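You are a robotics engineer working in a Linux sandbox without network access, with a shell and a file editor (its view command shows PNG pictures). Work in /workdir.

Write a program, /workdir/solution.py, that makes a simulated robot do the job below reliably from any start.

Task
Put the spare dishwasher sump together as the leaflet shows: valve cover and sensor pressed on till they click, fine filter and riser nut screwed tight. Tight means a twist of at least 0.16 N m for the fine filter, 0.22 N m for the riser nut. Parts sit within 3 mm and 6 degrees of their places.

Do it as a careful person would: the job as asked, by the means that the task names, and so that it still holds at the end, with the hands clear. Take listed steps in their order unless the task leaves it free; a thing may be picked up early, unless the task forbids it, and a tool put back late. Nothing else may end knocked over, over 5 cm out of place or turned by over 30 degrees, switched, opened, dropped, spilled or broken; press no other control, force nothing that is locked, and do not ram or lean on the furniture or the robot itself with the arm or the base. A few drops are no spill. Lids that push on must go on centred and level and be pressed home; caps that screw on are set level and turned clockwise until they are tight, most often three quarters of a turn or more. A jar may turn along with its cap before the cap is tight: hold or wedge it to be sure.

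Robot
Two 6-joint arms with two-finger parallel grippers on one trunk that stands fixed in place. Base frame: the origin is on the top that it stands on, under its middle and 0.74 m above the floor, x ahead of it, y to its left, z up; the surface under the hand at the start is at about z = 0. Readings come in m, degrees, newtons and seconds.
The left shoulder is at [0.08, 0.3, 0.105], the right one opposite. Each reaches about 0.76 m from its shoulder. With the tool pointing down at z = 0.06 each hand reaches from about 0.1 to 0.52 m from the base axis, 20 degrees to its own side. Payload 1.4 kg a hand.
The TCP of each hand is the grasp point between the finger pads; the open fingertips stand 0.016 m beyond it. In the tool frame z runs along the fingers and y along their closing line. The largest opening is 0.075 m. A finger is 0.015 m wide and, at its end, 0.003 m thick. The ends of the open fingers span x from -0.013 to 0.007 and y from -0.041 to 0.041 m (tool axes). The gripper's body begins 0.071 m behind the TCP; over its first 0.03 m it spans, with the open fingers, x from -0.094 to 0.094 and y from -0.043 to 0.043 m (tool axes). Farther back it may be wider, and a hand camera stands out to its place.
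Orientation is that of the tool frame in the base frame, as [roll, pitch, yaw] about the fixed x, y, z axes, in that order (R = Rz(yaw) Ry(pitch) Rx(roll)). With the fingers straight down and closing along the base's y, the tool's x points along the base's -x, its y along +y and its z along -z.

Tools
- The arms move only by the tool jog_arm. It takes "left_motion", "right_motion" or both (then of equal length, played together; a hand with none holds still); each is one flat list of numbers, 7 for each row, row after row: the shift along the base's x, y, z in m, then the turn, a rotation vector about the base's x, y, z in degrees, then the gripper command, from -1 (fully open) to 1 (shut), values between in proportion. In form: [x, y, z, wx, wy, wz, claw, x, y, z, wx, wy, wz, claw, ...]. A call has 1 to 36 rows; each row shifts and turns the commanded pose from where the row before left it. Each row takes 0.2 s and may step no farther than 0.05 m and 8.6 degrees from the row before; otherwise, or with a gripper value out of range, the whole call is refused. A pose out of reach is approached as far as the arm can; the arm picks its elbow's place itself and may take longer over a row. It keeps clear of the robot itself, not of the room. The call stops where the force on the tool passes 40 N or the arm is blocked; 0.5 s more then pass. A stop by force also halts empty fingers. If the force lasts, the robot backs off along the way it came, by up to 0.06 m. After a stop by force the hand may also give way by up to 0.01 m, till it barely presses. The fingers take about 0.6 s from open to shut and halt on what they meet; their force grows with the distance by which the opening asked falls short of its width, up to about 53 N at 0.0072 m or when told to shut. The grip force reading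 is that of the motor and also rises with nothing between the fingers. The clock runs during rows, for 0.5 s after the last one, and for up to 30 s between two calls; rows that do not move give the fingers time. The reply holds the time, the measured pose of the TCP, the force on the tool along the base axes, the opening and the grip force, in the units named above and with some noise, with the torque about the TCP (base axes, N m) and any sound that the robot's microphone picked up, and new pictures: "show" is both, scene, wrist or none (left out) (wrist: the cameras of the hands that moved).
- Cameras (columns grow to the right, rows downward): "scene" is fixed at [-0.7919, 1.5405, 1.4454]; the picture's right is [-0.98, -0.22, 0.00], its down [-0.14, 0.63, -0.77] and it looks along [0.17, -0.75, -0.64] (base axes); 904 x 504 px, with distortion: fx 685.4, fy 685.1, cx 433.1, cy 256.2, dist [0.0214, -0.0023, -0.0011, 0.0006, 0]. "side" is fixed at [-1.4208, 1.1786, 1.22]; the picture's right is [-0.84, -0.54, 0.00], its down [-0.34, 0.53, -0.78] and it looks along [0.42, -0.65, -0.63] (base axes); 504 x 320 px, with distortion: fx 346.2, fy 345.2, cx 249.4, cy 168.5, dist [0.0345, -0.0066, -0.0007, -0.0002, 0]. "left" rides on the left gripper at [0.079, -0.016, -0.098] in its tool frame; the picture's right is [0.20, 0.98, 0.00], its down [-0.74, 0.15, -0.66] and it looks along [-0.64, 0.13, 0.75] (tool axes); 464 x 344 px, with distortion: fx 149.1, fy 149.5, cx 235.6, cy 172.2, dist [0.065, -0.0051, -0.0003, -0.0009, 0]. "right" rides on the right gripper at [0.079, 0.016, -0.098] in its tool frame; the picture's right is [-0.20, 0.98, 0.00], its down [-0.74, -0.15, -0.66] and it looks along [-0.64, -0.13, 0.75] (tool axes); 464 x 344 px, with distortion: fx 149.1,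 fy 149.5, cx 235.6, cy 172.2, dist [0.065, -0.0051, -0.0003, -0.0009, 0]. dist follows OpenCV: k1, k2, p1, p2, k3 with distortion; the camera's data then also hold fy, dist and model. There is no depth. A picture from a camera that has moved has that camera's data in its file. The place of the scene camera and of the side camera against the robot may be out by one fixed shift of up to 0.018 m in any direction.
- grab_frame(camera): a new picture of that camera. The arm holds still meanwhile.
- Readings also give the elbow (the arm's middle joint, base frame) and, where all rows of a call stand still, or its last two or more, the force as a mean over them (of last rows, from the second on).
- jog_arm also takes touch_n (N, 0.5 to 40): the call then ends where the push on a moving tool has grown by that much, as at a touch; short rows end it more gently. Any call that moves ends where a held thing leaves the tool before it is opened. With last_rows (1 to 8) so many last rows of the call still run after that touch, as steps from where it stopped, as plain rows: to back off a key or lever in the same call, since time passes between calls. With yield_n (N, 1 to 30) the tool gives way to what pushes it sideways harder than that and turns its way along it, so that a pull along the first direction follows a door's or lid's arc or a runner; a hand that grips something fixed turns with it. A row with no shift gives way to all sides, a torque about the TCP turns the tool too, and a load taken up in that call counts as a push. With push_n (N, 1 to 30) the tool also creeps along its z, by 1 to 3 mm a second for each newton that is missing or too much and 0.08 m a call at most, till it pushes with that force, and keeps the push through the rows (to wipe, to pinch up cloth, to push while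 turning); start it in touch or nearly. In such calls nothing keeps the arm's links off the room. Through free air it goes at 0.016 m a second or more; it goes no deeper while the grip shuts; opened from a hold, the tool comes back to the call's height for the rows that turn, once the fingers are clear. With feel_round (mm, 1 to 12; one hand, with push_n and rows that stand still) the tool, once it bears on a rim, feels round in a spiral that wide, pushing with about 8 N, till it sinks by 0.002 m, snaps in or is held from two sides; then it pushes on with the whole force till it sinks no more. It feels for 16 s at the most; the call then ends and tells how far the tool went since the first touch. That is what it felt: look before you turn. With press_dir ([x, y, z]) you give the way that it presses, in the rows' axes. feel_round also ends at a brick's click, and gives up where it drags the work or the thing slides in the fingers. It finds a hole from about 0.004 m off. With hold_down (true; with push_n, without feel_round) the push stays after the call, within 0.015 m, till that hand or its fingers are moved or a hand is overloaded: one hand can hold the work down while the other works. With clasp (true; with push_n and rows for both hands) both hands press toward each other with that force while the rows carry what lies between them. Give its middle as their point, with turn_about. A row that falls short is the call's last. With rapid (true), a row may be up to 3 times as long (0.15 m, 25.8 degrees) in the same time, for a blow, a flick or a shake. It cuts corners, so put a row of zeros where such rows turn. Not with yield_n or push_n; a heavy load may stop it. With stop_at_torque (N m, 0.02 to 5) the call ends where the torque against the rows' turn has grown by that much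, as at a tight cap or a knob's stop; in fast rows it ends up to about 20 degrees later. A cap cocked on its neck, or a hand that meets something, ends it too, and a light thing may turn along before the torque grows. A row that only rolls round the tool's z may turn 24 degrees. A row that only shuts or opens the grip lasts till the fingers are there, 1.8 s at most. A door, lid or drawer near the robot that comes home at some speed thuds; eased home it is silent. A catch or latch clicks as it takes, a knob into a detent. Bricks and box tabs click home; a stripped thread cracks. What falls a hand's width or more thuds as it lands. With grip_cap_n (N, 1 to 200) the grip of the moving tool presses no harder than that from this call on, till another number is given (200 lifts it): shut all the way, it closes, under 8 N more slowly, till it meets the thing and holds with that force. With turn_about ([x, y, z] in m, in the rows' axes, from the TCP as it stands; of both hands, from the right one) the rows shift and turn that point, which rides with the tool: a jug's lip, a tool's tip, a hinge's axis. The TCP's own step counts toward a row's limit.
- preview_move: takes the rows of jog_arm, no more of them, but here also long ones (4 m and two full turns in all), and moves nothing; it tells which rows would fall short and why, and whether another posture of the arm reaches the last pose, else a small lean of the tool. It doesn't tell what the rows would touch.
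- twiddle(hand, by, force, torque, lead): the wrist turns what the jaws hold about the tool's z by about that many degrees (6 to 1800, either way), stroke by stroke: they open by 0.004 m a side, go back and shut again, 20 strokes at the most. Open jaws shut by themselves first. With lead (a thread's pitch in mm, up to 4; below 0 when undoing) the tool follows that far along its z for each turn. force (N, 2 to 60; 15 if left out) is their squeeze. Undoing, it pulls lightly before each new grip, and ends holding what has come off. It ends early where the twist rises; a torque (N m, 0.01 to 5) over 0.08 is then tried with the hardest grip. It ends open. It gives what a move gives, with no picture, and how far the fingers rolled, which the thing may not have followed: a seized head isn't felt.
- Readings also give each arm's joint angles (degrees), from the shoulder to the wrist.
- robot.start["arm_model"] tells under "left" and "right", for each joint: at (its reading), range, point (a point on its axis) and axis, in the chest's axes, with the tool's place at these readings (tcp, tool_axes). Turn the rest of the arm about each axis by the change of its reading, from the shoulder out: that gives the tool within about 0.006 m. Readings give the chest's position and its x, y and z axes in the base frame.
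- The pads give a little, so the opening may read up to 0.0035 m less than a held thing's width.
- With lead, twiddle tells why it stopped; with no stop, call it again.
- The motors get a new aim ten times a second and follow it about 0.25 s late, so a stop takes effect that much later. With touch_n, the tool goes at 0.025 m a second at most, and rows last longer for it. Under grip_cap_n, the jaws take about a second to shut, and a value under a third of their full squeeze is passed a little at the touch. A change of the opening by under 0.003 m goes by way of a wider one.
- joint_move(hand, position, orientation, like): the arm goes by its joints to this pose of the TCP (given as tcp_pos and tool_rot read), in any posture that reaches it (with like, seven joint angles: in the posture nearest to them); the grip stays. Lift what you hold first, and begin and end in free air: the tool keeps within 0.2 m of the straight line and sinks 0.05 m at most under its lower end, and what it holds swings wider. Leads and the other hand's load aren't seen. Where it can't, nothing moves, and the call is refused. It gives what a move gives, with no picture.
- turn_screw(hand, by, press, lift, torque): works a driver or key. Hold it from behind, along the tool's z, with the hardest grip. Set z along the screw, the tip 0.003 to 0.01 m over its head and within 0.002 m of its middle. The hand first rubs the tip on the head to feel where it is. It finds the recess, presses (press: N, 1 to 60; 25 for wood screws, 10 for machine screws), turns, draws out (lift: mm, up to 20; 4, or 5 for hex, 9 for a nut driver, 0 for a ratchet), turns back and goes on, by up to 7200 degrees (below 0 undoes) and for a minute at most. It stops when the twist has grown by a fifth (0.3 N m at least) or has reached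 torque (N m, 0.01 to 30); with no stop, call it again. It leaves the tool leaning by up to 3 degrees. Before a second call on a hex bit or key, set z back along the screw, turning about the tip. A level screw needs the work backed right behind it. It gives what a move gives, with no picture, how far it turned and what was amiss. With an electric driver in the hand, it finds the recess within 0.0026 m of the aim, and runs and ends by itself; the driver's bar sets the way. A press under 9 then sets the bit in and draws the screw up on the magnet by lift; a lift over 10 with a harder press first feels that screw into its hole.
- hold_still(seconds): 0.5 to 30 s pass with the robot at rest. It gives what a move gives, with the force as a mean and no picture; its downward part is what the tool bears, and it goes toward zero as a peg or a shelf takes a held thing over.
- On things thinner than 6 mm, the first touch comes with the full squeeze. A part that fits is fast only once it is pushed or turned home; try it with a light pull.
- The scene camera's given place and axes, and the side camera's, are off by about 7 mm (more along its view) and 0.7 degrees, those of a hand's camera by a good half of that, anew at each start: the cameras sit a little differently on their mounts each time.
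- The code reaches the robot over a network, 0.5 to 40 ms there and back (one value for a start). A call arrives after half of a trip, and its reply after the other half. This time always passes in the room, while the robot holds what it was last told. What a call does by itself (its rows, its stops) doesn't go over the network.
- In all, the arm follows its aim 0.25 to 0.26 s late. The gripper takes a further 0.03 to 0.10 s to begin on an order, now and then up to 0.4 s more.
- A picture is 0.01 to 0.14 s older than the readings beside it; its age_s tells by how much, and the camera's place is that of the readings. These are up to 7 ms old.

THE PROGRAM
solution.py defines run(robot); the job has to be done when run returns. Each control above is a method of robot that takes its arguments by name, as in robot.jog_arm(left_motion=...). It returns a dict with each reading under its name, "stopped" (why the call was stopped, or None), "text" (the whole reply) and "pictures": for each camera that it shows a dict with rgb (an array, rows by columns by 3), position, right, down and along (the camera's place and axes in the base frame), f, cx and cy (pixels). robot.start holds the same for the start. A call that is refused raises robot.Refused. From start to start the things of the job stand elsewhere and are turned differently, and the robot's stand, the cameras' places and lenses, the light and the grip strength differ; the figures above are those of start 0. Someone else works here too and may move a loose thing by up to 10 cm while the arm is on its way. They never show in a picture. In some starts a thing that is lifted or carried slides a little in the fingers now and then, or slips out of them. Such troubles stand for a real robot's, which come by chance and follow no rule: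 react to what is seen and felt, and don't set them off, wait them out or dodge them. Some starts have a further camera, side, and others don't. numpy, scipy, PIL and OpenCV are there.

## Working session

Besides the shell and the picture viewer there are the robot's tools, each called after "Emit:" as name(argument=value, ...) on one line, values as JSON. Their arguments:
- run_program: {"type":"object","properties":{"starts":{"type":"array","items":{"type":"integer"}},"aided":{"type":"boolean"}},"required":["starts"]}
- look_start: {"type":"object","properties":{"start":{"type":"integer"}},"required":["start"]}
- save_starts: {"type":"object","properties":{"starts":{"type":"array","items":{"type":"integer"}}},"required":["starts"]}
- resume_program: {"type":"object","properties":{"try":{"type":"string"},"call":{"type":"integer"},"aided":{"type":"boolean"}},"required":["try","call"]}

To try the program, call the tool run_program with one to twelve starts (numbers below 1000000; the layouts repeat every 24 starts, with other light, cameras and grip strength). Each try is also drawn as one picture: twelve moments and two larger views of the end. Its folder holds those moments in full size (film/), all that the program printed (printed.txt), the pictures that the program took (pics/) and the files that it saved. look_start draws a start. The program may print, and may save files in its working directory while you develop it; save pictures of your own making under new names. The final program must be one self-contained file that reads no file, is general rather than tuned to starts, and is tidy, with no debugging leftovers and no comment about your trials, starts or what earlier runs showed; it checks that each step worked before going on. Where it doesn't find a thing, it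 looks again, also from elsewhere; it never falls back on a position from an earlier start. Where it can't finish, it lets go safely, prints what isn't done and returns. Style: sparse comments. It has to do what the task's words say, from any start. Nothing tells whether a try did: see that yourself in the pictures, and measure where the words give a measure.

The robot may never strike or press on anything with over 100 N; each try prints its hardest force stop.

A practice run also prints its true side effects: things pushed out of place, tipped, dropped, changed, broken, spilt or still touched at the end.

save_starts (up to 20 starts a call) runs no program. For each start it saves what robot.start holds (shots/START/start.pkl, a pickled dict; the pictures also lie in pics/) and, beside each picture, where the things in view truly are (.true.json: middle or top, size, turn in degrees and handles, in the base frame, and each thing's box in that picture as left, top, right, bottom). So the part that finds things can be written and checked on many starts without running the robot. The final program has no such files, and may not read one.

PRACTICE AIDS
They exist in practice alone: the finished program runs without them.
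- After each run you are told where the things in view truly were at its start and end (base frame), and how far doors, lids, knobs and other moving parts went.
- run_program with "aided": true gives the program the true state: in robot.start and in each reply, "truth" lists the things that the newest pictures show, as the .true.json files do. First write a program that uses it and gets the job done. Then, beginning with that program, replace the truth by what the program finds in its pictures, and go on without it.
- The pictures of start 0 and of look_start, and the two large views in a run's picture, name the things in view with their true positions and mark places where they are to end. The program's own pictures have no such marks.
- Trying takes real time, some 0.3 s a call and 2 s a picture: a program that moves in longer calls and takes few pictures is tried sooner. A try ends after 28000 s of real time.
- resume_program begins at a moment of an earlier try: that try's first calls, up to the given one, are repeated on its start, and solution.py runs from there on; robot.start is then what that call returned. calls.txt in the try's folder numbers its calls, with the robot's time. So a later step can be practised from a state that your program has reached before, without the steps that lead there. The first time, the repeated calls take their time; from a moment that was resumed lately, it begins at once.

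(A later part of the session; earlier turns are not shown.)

Emit:
run_program(starts=[232,208], aided=true)

```text
start 232: the program ran to its end; ended at 5 s after 660 calls; force stops 0; side effects: none; picture: runs/043_start232/film.png
truly, at the start (base frame, m): spare sump unit middle [0.352, 0.191, 0.041], turned -90.0 degrees; valve ball middle [0.221, 0.088, 0.008], turned -79.0 degrees; riser seal middle [0.259, 0.426, 0.016], turned -90.0 degrees; sieve plate middle [0.367, 0.426, 0.026], turned -90.0 degrees; coarse strainer middle [0.305, -0.192, 0.025], turned -73.0 degrees; valve cover middle [0.47, -0.048, 0.008], turned 141.0 degrees; water sensor middle [0.251, -0.122, 0.012], turned -88.0 degrees; fine filter middle [0.333, -0.104, 0.038], turned 34.0 degrees; riser nut middle [0.131, 0.046, 0.009], turned -41.0 degrees; red tea towel middle [0.386, -0.288, 0.021], its own corners [[0.26, -0.292, 0.001], [0.351, -0.338, 0.001], [0.525, -0.237, 0.001], [0.416, -0.334, 0.023]], 19% lying open; blue parts tray middle [0.337, 0.426, 0.008], turned -90.0 degrees; beige parts tray middle [0.339, -0.062, 0.007], turned -90.0 degrees; sump leaflet middle [0.621, 0.191, 0.133], turned -90.0 degrees; green glass cloth middle [0.339, 0.682, 0.022], its own corners [[0.393, 0.734, 0.007], [0.354, 0.636, 0.001], [0.402, 0.653, 0.032], [0.273, 0.808, 0.001]], 25% lying open; beige narrow tray middle [0.346, -0.149, -0.305], turned -90.0 degrees
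truly, at the end (base frame, m): spare sump unit middle [0.352, 0.191, 0.041], turned -90.0 degrees; valve ball middle [0.221, 0.088, 0.008], turned -79.0 degrees; riser seal middle [0.259, 0.426, 0.016], turned -90.0 degrees; sieve plate middle [0.367, 0.426, 0.026], turned -90.0 degrees; coarse strainer middle [0.305, -0.192, 0.025], turned -73.0 degrees; valve cover middle [0.47, -0.048, 0.008], turned 141.0 degrees; water sensor middle [0.251, -0.122, 0.012], turned -88.0 degrees; fine filter middle [0.333, -0.104, 0.038], turned 34.0 degrees; riser nut middle [0.131, 0.046, 0.009], turned -41.0 degrees; red tea towel middle [0.386, -0.288, 0.021], its own corners [[0.26, -0.292, 0.001], [0.351, -0.338, 0.001], [0.525, -0.237, 0.001], [0.416, -0.334, 0.023]], 19% lying open; blue parts tray middle [0.337, 0.426, 0.008], turned -90.0 degrees; beige parts tray middle [0.339, -0.062, 0.007], turned -90.0 degrees; sump leaflet middle [0.621, 0.191, 0.133], turned -90.0 degrees; green glass cloth middle [0.339, 0.682, 0.022], its own corners [[0.393, 0.734, 0.007], [0.354, 0.636, 0.001], [0.402, 0.653, 0.032], [0.273, 0.808, 0.001]], 25% lying open; beige narrow tray middle [0.346, -0.149, -0.305], turned -90.0 degrees
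660 96
["left hand would fall short: row 10 (row 10: the arm would meet the robot's body; short by 0.035 m and 15.0 degrees; no clear posture reaches the last pose from here)", "left hand would fall short: row 10 (row 10: the arm would meet the robot's body; short by 0.012 m and 2.0 degrees; no clear posture reaches the last pose from here; it does with the tool turned by [-17.0, 13.0, 20.0] degrees about the base axes)"]
every row is in reach

start 208: the program ran to its end; ended at 3 s after 660 calls; force stops 0; side effects: none; picture: runs/043_start208/film.png
truly, at the start (base frame, m): spare sump unit middle [0.352, 0.191, 0.041], turned -90.0 degrees; riser seal middle [0.259, 0.426, 0.016], turned -90.0 degrees; sieve plate middle [0.367, 0.426, 0.026], turned -90.0 degrees; coarse strainer middle [0.305, -0.192, 0.025], turned -73.0 degrees; valve cover middle [0.47, -0.048, 0.008], turned 141.0 degrees; water sensor middle [0.251, -0.122, 0.012], turned -88.0 degrees; fine filter middle [0.333, -0.104, 0.038], turned 34.0 degrees; riser nut middle [0.131, 0.046, 0.009], turned -41.0 degrees; red tea towel middle [0.386, -0.288, 0.021], its own corners [[0.26, -0.292, 0.001], [0.351, -0.338, 0.001], [0.525, -0.237, 0.001], [0.416, -0.334, 0.023]], 19% lying open; blue parts tray middle [0.337, 0.426, 0.008], turned -90.0 degrees; beige parts tray middle [0.339, -0.062, 0.007], turned -90.0 degrees; sump leaflet middle [0.621, 0.191, 0.133], turned -90.0 degrees; green glass cloth middle [0.339, 0.682, 0.022], its own corners [[0.393, 0.734, 0.007], [0.354, 0.636, 0.001], [0.402, 0.653, 0.032], [0.273, 0.808, 0.001]], 25% lying open; drain pump motor middle [0.396, 0.191, -0.271], turned -90.0 degrees; spares tray middle [0.396, 0.351,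 -0.306], turned -90.0 degrees; beige narrow tray middle [0.346, -0.149, -0.305], turned -90.0 degrees
truly, at the end (base frame, m): spare sump unit middle [0.352, 0.191, 0.041], turned -90.0 degrees; riser seal middle [0.259, 0.426, 0.016], turned -90.0 degrees; sieve plate middle [0.367, 0.426, 0.026], turned -90.0 degrees; coarse strainer middle [0.305, -0.192, 0.025], turned -73.0 degrees; valve cover middle [0.47, -0.048, 0.008], turned 141.0 degrees; water sensor middle [0.251, -0.122, 0.012], turned -88.0 degrees; fine filter middle [0.333, -0.104, 0.038], turned 34.0 degrees; riser nut middle [0.131, 0.046, 0.009], turned -41.0 degrees; red tea towel middle [0.386, -0.288, 0.021], its own corners [[0.26, -0.292, 0.001], [0.351, -0.338, 0.001], [0.525, -0.237, 0.001], [0.416, -0.334, 0.023]], 19% lying open; blue parts tray middle [0.337, 0.426, 0.008], turned -90.0 degrees; beige parts tray middle [0.339, -0.062, 0.007], turned -90.0 degrees; sump leaflet middle [0.621, 0.191, 0.133], turned -90.0 degrees; green glass cloth middle [0.339, 0.682, 0.022], its own corners [[0.393, 0.734, 0.007], [0.354, 0.636, 0.001], [0.402, 0.653, 0.032], [0.273, 0.808, 0.001]], 25% lying open; drain pump motor middle [0.396, 0.191, -0.271], turned -90.0 degrees; spares tray middle [0.396, 0.351, -0.306], turned -90.0 degrees; beige narrow tray middle [0.346, -0.149, -0.305], turned -90.0 degrees
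660 74
["left hand would fall short: row 6, 7, 8, 9, 10 (row 6: the arm would meet the robot's body; short by 0.023 m and 11.0 degrees; no clear posture reaches the last pose from here)", "left hand would fall short: row 10 (row 10: the arm would meet the robot's body; short by 0.019 m and 12.0 degrees; no clear posture reaches the last pose from here; it does with the tool turned by [23.0, -19.0, 5.0] degrees about the base axes)"]
every row is in reach
```

```bash
cd /workdir && wc -l src/*.py && cat exp_guard.py
```

```text
  118 src/00_base.py
  125 src/10_linkage.py
  178 src/15_shapes.py
   96 src/17_parts.py
  107 src/20_view.py
   89 src/30_calibrate.py
   91 src/35_fit.py
   92 src/36_find.py
  242 src/40_robot.py
  210 src/50_scene.py
  246 src/60_handling.py
  243 src/70_job.py
 1837 total
def run(robot):
    import pickle
    S=Rig(robot); rng=np.random.default_rng(int(1e4*abs(robot.start['right_tcp_pos'][1]))); out=[]
    for arm in S.arms:
        n=0
        while n<330:
            N=400
            r=np.c_[rng.uniform(0.0,0.25,N),arm.sign*rng.uniform(-0.1,0.3,N),rng.uniform(0.02,0.13,N)]
            goals=np.array([hand_pose(p,rng.uniform(-np.pi,np.pi),rad(rng.uniform(-65,65))) for p in r])
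            q,found=arm.solve(goals); found&=arm.play(q).min(-1)>rad(3)
            q=q[found]; g=S.gaps(arm,q,S.furniture+[TABLE],0.03); keep=g.min(-1)>-0.004
            m,rr=arm.body(q,0.03); near=(gap(S.furniture+[drum(68,(0,150)).at(frame(a.foot)) for a in S.arms],m[:,5:25])-rr[5:25]).min(-1)
            for x in q[keep&(near<0.04)]:
                path=np.linspace(arm.q,x,11); rows=arm.steps(path); rows[:,6]=0.2
                try: t=robot.preview_move(**{arm.side+'_motion':rows.ravel().tolist()})['text']
                except robot.Refused as e: t='REFUSED '+str(e)
                out.append((arm.side,x,t)); n+=1
                if n>=330: break
    pickle.dump((robot.start,out),open('guard.pkl','wb'))
    print(len(out),sum('would meet' in t for _,_,t in out)); print([t for _,_,t in out if 'would meet' in t][:2]); print(out[0][2])
```

```bash
cd /workdir && cat src/10_linkage.py && cat src/40_robot.py
```

```text
class Linkage:
    """An arm's kinematics, and the errors that lie between its readings and its true pose."""

    JOINTS = [0, 1, 3, 4, 5, 6]
    # joint offsets, pose of the foot, sag of three joints, seat of the camera
    SPREAD = np.repeat([0.006, 0.06, 0.015, 0.015, 0.005, 0.005, 0.005, 0.006], [1, 5, 3, 2, 1, 3, 3, 3])

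    def __init__(self, start, side):
        model, chest = start["arm_model"][side], np.array(start["chest position"])
        axes, points, zero, limits = (np.array(model[key], float)[self.JOINTS]
                                      for key in ("axis", "point", "at", "range"))
        self.side, self.sign = side, 1 if side == "left" else -1
        self.axes, self.points = unit(axes), points + chest
        # a stretched arm is hard to steer
        limits[2, 0] = max(limits[2, 0], 39)
        self.zero, self.limits = rad(zero), rad(limits)
        self.tool = frame(model["tcp"] + chest, mended(np.transpose(model["tool_axes"])))
        self.foot = self.points[0] * [1, 1, 0]
        self.screws = np.zeros((6, 4, 4))
        self.screws[:, :3, :3] = skew(self.axes)
        self.screws[:, :3, 3] = cross(self.points, self.axes)
        self.seat = inv(self.reading(start)) @ camera_pose(start["pictures"][side])
        self.errors = np.zeros(len(self.SPREAD))

    def reading(self, reply):
        turn = Rotation.from_euler("xyz", reply[self.side + "_tool_rot"], degrees=True)
        return frame(reply[self.side + "_tcp_pos"], turn.as_matrix())

    def angles(self, reply):
        near = rad(np.array(reply[self.side + "_joint angles"])[self.JOINTS])
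        return self.solve(self.reading(reply), near, self.chain)[0]

    @property
    def mount(self):
        return nudged(self.seat, self.errors[15:])

    def chain(self, q, T=np.eye(4)):
        """The tool's pose as it is read, and a point and the axis of each joint."""
        T = np.broadcast_to(T, q.shape[:-1] + (4, 4))
        points, axes = [], []
        for j, S in enumerate(self.screws):
            points.append(T[..., :3, :3] @ self.points[j] + T[..., :3, 3])
            axes.append(T[..., :3, :3] @ self.axes[j])
            a = (q[..., j] - self.zero[j])[..., None, None]
            T = T @ (np.eye(4) + np.sin(a) * S + (1 - np.cos(a)) * (S @ S))
        return T @ self.tool, np.stack(points, -2), np.stack(axes, -2)

    def weight(self, q):
        """The torque that the arm's weight puts on the shoulder, elbow and wrist."""
        T, points, axes = self.chain(q)
        middles = np.concatenate([(points[..., 1:4, :] + points[..., 2:5, :]) / 2,
                                  points[..., 5:, :] + 0.03 * T[..., None, :3, 2]], -2)
        pulls = np.outer([-13.7, -9.8, -4.4, -10.8], UP)
        return np.stack([(cross(middles[..., j:, :] - points[..., j + 1, None, :], pulls[j:])
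                          * axes[..., j + 1, None, :]).sum((-1, -2)) for j in range(3)], -1)

    def true_chain(self, q):
        bent = q + self.errors[:6]
        bent[..., 1:4] += self.errors[12:15] * self.weight(q)
        return self.chain(bent, frame(self.foot) @ twist(self.errors[6:12]) @ frame(-self.foot))

    def true(self, q):
        return self.true_chain(q)[0]

    def solve(self, goal, near=None, chain=None, rounds=16):
        """The joint readings at which the tool truly has these poses, and whether there are any."""
        if near is None:
            wrist = goal[..., :3, :] @ [-0.044, 0, -0.165, 1] - self.foot
            bearing = np.arctan2(wrist[..., 1], wrist[..., 0])
            near = np.tile(rad([0.0, 20, 80, 70, 90, 0]), bearing.shape + (1,))
            near[..., 0] = bearing * np.sign(self.axes[0, 2])
            near[..., 5] = wrap(hand_yaw(goal) - bearing) * np.sign(self.axes[5, 2])
        q = np.broadcast_to(near, goal.shape[:-2] + (6,)).copy()
        for _ in range(rounds):
            T, points, axes = (chain or self.true_chain)(q)
            miss = offset(T, goal) * [1, 1, 1, 0.2, 0.2, 0.2]
            if np.abs(miss).max() < 1e-6:
                break
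            J = np.concatenate([cross(axes, T[..., None, :3, 3] - points), 0.2 * axes], -1)
            step = np.linalg.solve(J @ J.swapaxes(-1, -2) + 1e-5 * np.eye(6), J @ miss[..., None])[..., 0]
            q += step / np.maximum(1, np.abs(step).max(-1, keepdims=True) / 0.4)
        return q, norm(miss, axis=-1) < 1e-4

    def reach(self, goal, near=None):
        """Like solve, but the tool leans outward as far as the wrist's limit asks."""
        goal = goal.copy()
        for _ in range(8):
            near, found = self.solve(goal, near)
            play = self.play(near)
            excess = np.clip(rad(3) - play[..., 3:4], 0, 0.4)
            if excess.max() < 0.005:
                break
            lean = Rotation.from_rotvec(-0.6 * excess * self.chain(near)[2][..., 3, :])
            goal[..., :3, :3] = lean.as_matrix() @ goal[..., :3, :3]
        return near, found & (play.min(-1) > rad(1.5))

    def play(self, q):
        """How far each joint can turn before its reading meets a limit, or the joint itself its stop."""
        both = np.array([q, self.solve(self.true(q), q, self.chain, 2)[0]])
        read, real = np.minimum(both - self.limits[:, 0], self.limits[:, 1] - both)
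        return np.minimum(read, real + rad(1.5))

    def sensitivity(self, q):
        """How the camera's pose changes with each of the errors."""
        T, points, axes = self.true_chain(q)
        eye, zero, R = carry(T, self.mount[:3, 3]), np.zeros((3, 3)), T[:3, :3]
        joints = np.c_[cross(axes, eye - points), axes].T
        foot = np.block([[np.eye(3), -skew(eye - self.foot)], [zero, np.eye(3)]])
        return np.c_[joints, foot, joints[:, 1:4] * self.weight(q), np.block([[R, zero], [zero, R]])]

    def body(self, q, width, load=None):
        """Balls that cover the links, the hand and what it holds: their middles and radii."""
        T, points, axes = self.true_chain(q)
        shares = np.linspace(0, 1, 5)[:, None]
        links = [points[..., j, None, :] * (1 - shares) + points[..., j + 1, None, :] * shares for j in (1, 2)]
        links.append(points[..., 4:5, :] + 0.02 * self.sign * axes[..., 4:5, :])
        hand = [(x, y, -0.08, 0.022) for x in (-0.08, -0.044, -0.008) for y in (-0.04, 0, 0.04)]
        hand += [(-0.044, 0, z, 0.038) for z in (-0.115, -0.15, -0.19)]
        hand += [(*self.seat[:3, 3] + [0.005, 0, -0.006], 0.03), (0.03, 0, -0.117, 0.018)]
        for cut, way in product(FINGER, (-1, 1)):
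            hand += [(*p, 0.006 * (cut[0] < -0.055)) for p in finger_cut(cut, width, way, 3 + (cut[0] < -0.01))]
        for cut, way in product((FINGER[2:-1] + FINGER[3:]) / 2, (-1, 1)):
            hand += [(*p, 0.002) for p in finger_cut(cut, width, way, 1)]
        hand = np.array(hand if load is None else hand + list(load))
        return np.concatenate(links + [carry(T, hand[:, :3])], -2), np.r_[[0.048] * 11, hand[:, 3]]
OPEN = 0.075
CRUISE = 0.135
CLUTTER = Solid((-100, 1000), (-1000, 1000), (0, 68))
# Changes of the joint angles midway along a route: the arm drawn in more and more, then an assortment.
DETOURS = np.vstack([
    np.outer(np.linspace(0, 0.75, 6), [0, -1, 1, 0, 0, 0]),
    np.random.default_rng(0).normal([0, -0.2, 0.1, 0, 0, 0], [0.2, 0.2, 0.2, 0.25, 0.15, 0.7], (30, 6))])


class Arm(Linkage):
    def __init__(self, start, side):
        super().__init__(start, side)
        self.cast = colour_cast(start["pictures"][side])
        self.opening, self.held, self.load, self.stance = OPEN, None, None, None
        self.note(start)

    def note(self, reply):
        self.q, self.width = self.angles(reply), reply[self.side + "_grip_width"]
        self.force = np.array(reply[self.side + "_contact_force"])

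    @property
    def pose(self):
        return self.true(self.q)

    def line(self, goal, q=None):
        """Joint angles along the straight way to this pose."""
        q = self.q if q is None else q
        start = self.true(q)
        way = offset(start, goal)
        path = [q]
        for share in np.linspace(0, 1, 2 + int(max(norm(way[:3]) / 0.012, norm(way[3:]) / 0.15)))[1:]:
            q, found = self.reach(nudged(start, share * way), q)
            if not found:
                break
            path.append(q)

    def climb(self, q, height):
        start = self.true(q)
        return self.line(frame(UP * max(0, height - start[2, 3])) @ start, q)

    def pace(self, path, speed):
        """How many rows it takes up to each point of the path."""
        poses = self.chain(path)[0]
        steps = offset(poses[:-1], poses[1:])
        effort = np.maximum(norm(steps[:, :3], axis=1) / (0.2 * speed), norm(steps[:, 3:], axis=1) / rad(7.5))
        return np.r_[0, np.cumsum(effort + 1e-6)]

    def rows(self, path, speed, count=None):
        path = np.vstack([self.q, path])
        pace = self.pace(path, speed)
        count = count or int(pace[-1]) + 1
        steps = np.minimum(1, 0.3 + 0.35 * np.minimum(np.arange(count + 2), np.arange(count + 2)[::-1]))
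        steps = steps if count > 2 else np.ones(count)
        at = np.r_[0, np.cumsum(steps)] * pace[-1] / steps.sum()
        return self.steps(np.transpose([np.interp(at, pace, joint) for joint in path.T]))

    def steps(self, path):
        """One row from each of these postures to the next."""
        poses = self.chain(path)[0]
        moves = offset(poses[:-1], poses[1:])
        return np.c_[moves[:, :3], deg(moves[:, 3:]), np.full(len(moves), 1 - 2 * self.opening / OPEN)]

    def still(self, count=1):
        return np.tile([0, 0, 0, 0, 0, 0, 1 - 2 * self.opening / OPEN], (count, 1))


class Rig:
    """The two arms: moves that keep clear of what is known to stand about, and pictures."""

    def __init__(self, robot):
        self.robot, self.reply, self.heard = robot, robot.start, ""
        self.aim, self.setbacks = (None, None), []
        self.arms = [Arm(robot.start, side) for side in ("left", "right")]
        self.furniture = [drum(45, (0, 900))] + [Solid((20, 100), (-105, 105), (0, 8)).at(frame(arm.foot * [0, 1, 0]))
                                                 for arm in self.arms]

    def other(self, arm):
        return self.arms[arm is self.arms[0]]

    def jog(self, motions, **options):
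        for first in range(0, max(map(len, motions.values())), 36):
            calls = {arm.side + "_motion": rows[first:first + 36].ravel().tolist() for arm, rows in motions.items()}
            try:
                self.reply = self.robot.jog_arm(**calls, **options)
            except self.robot.Refused as refusal:
                raise NoWay(f"a move was refused: {refusal}") from refusal
            self.heard += self.reply.get("heard") or ""
            for arm in self.arms:
                arm.note(self.reply)
            if self.reply["stopped"] and not options: note('STOP', self.reply["stopped"])
            if "would meet" in self.reply["text"] or "out of reach" in self.reply["text"]:
                raise NoWay("an arm cannot go that way")
            if "left the tool" in self.reply["text"]:
                raise Trouble("it has slipped out of the fingers")
            if self.reply["stopped"]:
                break
        return self.reply["stopped"]

    def follow(self, arm, path, speed=0.2, **options):
        return self.jog({arm: arm.rows(path, speed)}, **options)

    def glide(self, arm, goal, speed=0.06, **options):
        """Takes the tool straight to the goal, and back again if it veers off."""
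        path = arm.line(goal)
        rows = arm.rows(path, speed)
        stop = self.jog({arm: rows}, **options)
        if not stop and norm(offset(arm.pose, arm.true(path[-1]))[:2]) > 0.015:
            self.jog({arm: np.c_[-rows[::-1, :6], rows[:, 6]]})
            raise NoWay(f"the {arm.side} arm does not follow")
        return stop

    def wiggle(self, arm, offsets, **options):
        """Takes the tool through these offsets from where it is, a row each."""
        poses = np.array([arm.pose] + [nudged(arm.pose, x) for x in offsets])
        return self.jog({arm: arm.steps(arm.solve(poses, arm.q)[0])}, **options)

    def settle(self, arm, goal):
        """Edges the tool on until the soft joints have brought it to the goal."""
        for _ in range(4):
            miss = offset(arm.pose, goal)
            if norm(miss[:2]) < 0.0007 and abs(miss[2]) < 0.001 and norm(miss[3:]) < 0.01 or arm.force[2] > 4:
                break
            self.glide(arm, goal)

    def lower(self, arm, goal):
        """Takes the tool down to the goal or onto what it meets; the joints' friction alone does not end it."""
        for _ in range(4):
            height, touched = arm.pose[2, 3], self.glide(arm, goal, touch_n=7)
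            if not touched or height - arm.pose[2, 3] < 0.0008:
                break
        if offset(goal, arm.pose)[2] > 0.015 and not touched:
            raise NoWay(f"the {arm.side} arm does not get down there")
        return offset(goal, arm.pose)[2]

    def rise(self, arm, height):
        return self.glide(arm, backed(arm.pose, height), 0.08)

    def spread(self, arm, opening):
        arm.opening = min(opening, OPEN)
        self.jog({arm: arm.still(2)})

    def squeeze(self, arm, force):
        arm.opening = 0.0
        self.jog({arm: arm.still(2)}, grip_cap_n=force)

    def snap(self, *arms):
        self.jog({arm: arm.still() for arm in arms}, show="wrist")
        return [View(arm, self.arms, self.reply) for arm in arms]

    def obstacles(self):
        return self.furniture

    def gaps(self, arm, q, solids, width=None, load=None):
        """How far each bit of the arm stays from these solids, and from the robot's own bases and links."""
        middles, radii = arm.body(q, arm.width if width is None else width, load)
        hand = middles[..., 10:, :]
        bases = [drum(68, (0, 150)).at(frame(a.foot)) for a in self.arms]
        own = norm(hand[..., :15, None, :] - middles[..., None, :5, :], axis=-1).min(-1) - radii[10:25] - 0.04
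        return np.concatenate([gap(solids + bases, hand) - radii[10:], own,
                               gap(solids + [drum(78, (0, 900))], middles[..., 2:10, :]) - radii[2:10]], -1)

    def room(self, arm, q, solids):
        other = self.other(arm)
        (middles, radii), (balls, sizes) = arm.body(q, arm.width), other.body(other.q, other.width)
        apart = norm(middles[..., :25, None, :] - balls[:25], axis=-1) - radii[:25, None] - sizes[:25] - 0.01
        return np.minimum(self.gaps(arm, q, solids, load=arm.load).min(-1), apart.min((-1, -2)))

    def route(self, arm, goal):
        """Joint angles from here to the goal: straight if that is free, else up, across and down."""
        straight, solids = np.linspace(arm.q, goal, 12), self.obstacles()
        room = self.room(arm, straight, solids)
        if np.abs(goal - arm.q).max() < 0.12 and room.min() > min(0.01, room[0], room[-1]) - 0.001:
            return straight
        best, enough = (-1, None), np.clip(min(room[0], room[-1]) - 0.002, 0.006, 0.012)
        fading, bulge = np.clip(np.linspace(1.2, -4, 28), 0, 1), np.interp(range(28), [0, 8, 19, 27], [0, 1, 1, 0])
        low, high = (arm.limits + rad([3, -3])).T
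        heights = 0, CRUISE - 0.03, CRUISE, CRUISE + 0.03, CRUISE + 0.07
        for bends, height in [*product([DETOURS[:1]], heights), *product([DETOURS], heights[2:])]:
            up, down = arm.climb(arm.q, height), arm.climb(goal, height)
            direct = np.linspace(up[-1], down[-1], 28)
            across = (direct + bulge[:, None] * bends[:, None]).clip(np.minimum(low, direct), np.maximum(high, direct))
            room, over = self.room(arm, across, solids), self.gaps(arm, across, [CLUTTER], load=arm.load).min(-1)
            room = (room + np.maximum(0.004 - room[0, [0, -1]], 0) @ [fading, fading[::-1]]).min(1)
            merit = np.minimum(room, 0.015) + 0.3 * np.minimum(over, 0.012).mean(1) - 0.003 * norm(bends, axis=1)
            i = np.argmax(merit - 2 * (room < 0.002))
            if room[i] >= 0.002 and merit[i] > best[0]:
                best = merit[i], np.vstack([up, across[i], down[::-1]])
            if min(room[i], over[i].min()) > enough:
                return np.vstack([up, across[i], down[::-1]])
        if best[1] is None:
            raise NoWay(f"the {arm.side} arm finds no free way")
        return best[1]

    def travel(self, arm, goal):
        if self.follow(arm, self.route(arm, goal), 0.2 if arm.load is None else 0.13):
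            raise Trouble(f"the {arm.side} arm met something on its way")
        if np.abs(goal - arm.q).max() > 0.2:
            raise NoWay(f"the {arm.side} arm does not get there")

    def park(self, arm):
        spots = np.array([hand_pose(arm.foot + [0.17 * np.cos(a), 0.17 * np.sin(a), 0.2], a, 0.4)
                          for a in arm.sign * rad([30, 15, 0, -15, -30])])
        q, found = arm.reach(spots)
        goal = q[np.argmax(np.minimum(self.room(arm, q, self.obstacles()), 0.03) - ~found)]
        if np.abs(goal - arm.q).max() > 0.05:
            self.travel(arm, goal)

    def claim(self, arm, goal):
        """Takes the arm there, after the other has made way."""
        self.park(self.other(arm))
        self.travel(arm, goal)

    def approach(self, arm, pose, near):
        goal, found = arm.reach(pose, near)
        self.aim = arm, pose
        if not found:
            raise NoWay(f"the {arm.side} arm does not reach")
        self.claim(arm, goal)

    def viewpoints(self, point, count=2, heights=(0.125,), screens=()):
        """Free postures from which the point shows well, from sides as different as can be."""
        options, places = [], product(rad(range(0, 360, 20)), (0.05, 0.0, -0.06, -0.13), heights)
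        goals = np.array([hand_pose((*point[:2] + ahead * np.array([np.cos(yaw), np.sin(yaw)]), height), yaw)
                          for yaw, ahead, height in places])
        for arm in self.arms:
            q, found = arm.reach(goals)
            found &= self.gaps(arm, q, self.obstacles(), OPEN).min(-1) > 0.016
            for angles, camera in zip(q[found], arm.true(q[found]) @ arm.mount):
                sight = point - camera[:3, 3]
                x, y, z = sight @ camera[:3, :3]
                if z > 0 and abs(x) < z and -0.9 * z < y < -0.15 * z:
                    blocked = hidden(screens, point[None], camera[:3, 3], 0.003)[0]
                    options.append([norm(sight) + 0.1 * norm(camera[:2, 2]) + 0.2 * blocked, unit(sight), arm, angles])
        chosen = []
        while options and len(chosen) < count:
            options.sort(key=lambda option: -option[0])
            _, sight, arm, angles = options.pop()
            chosen.append((arm, angles))
            for option in options:
                option[0] += 0.1 * max(0, 1 - norm(option[1] - sight) / 0.6)
        return chosen
```

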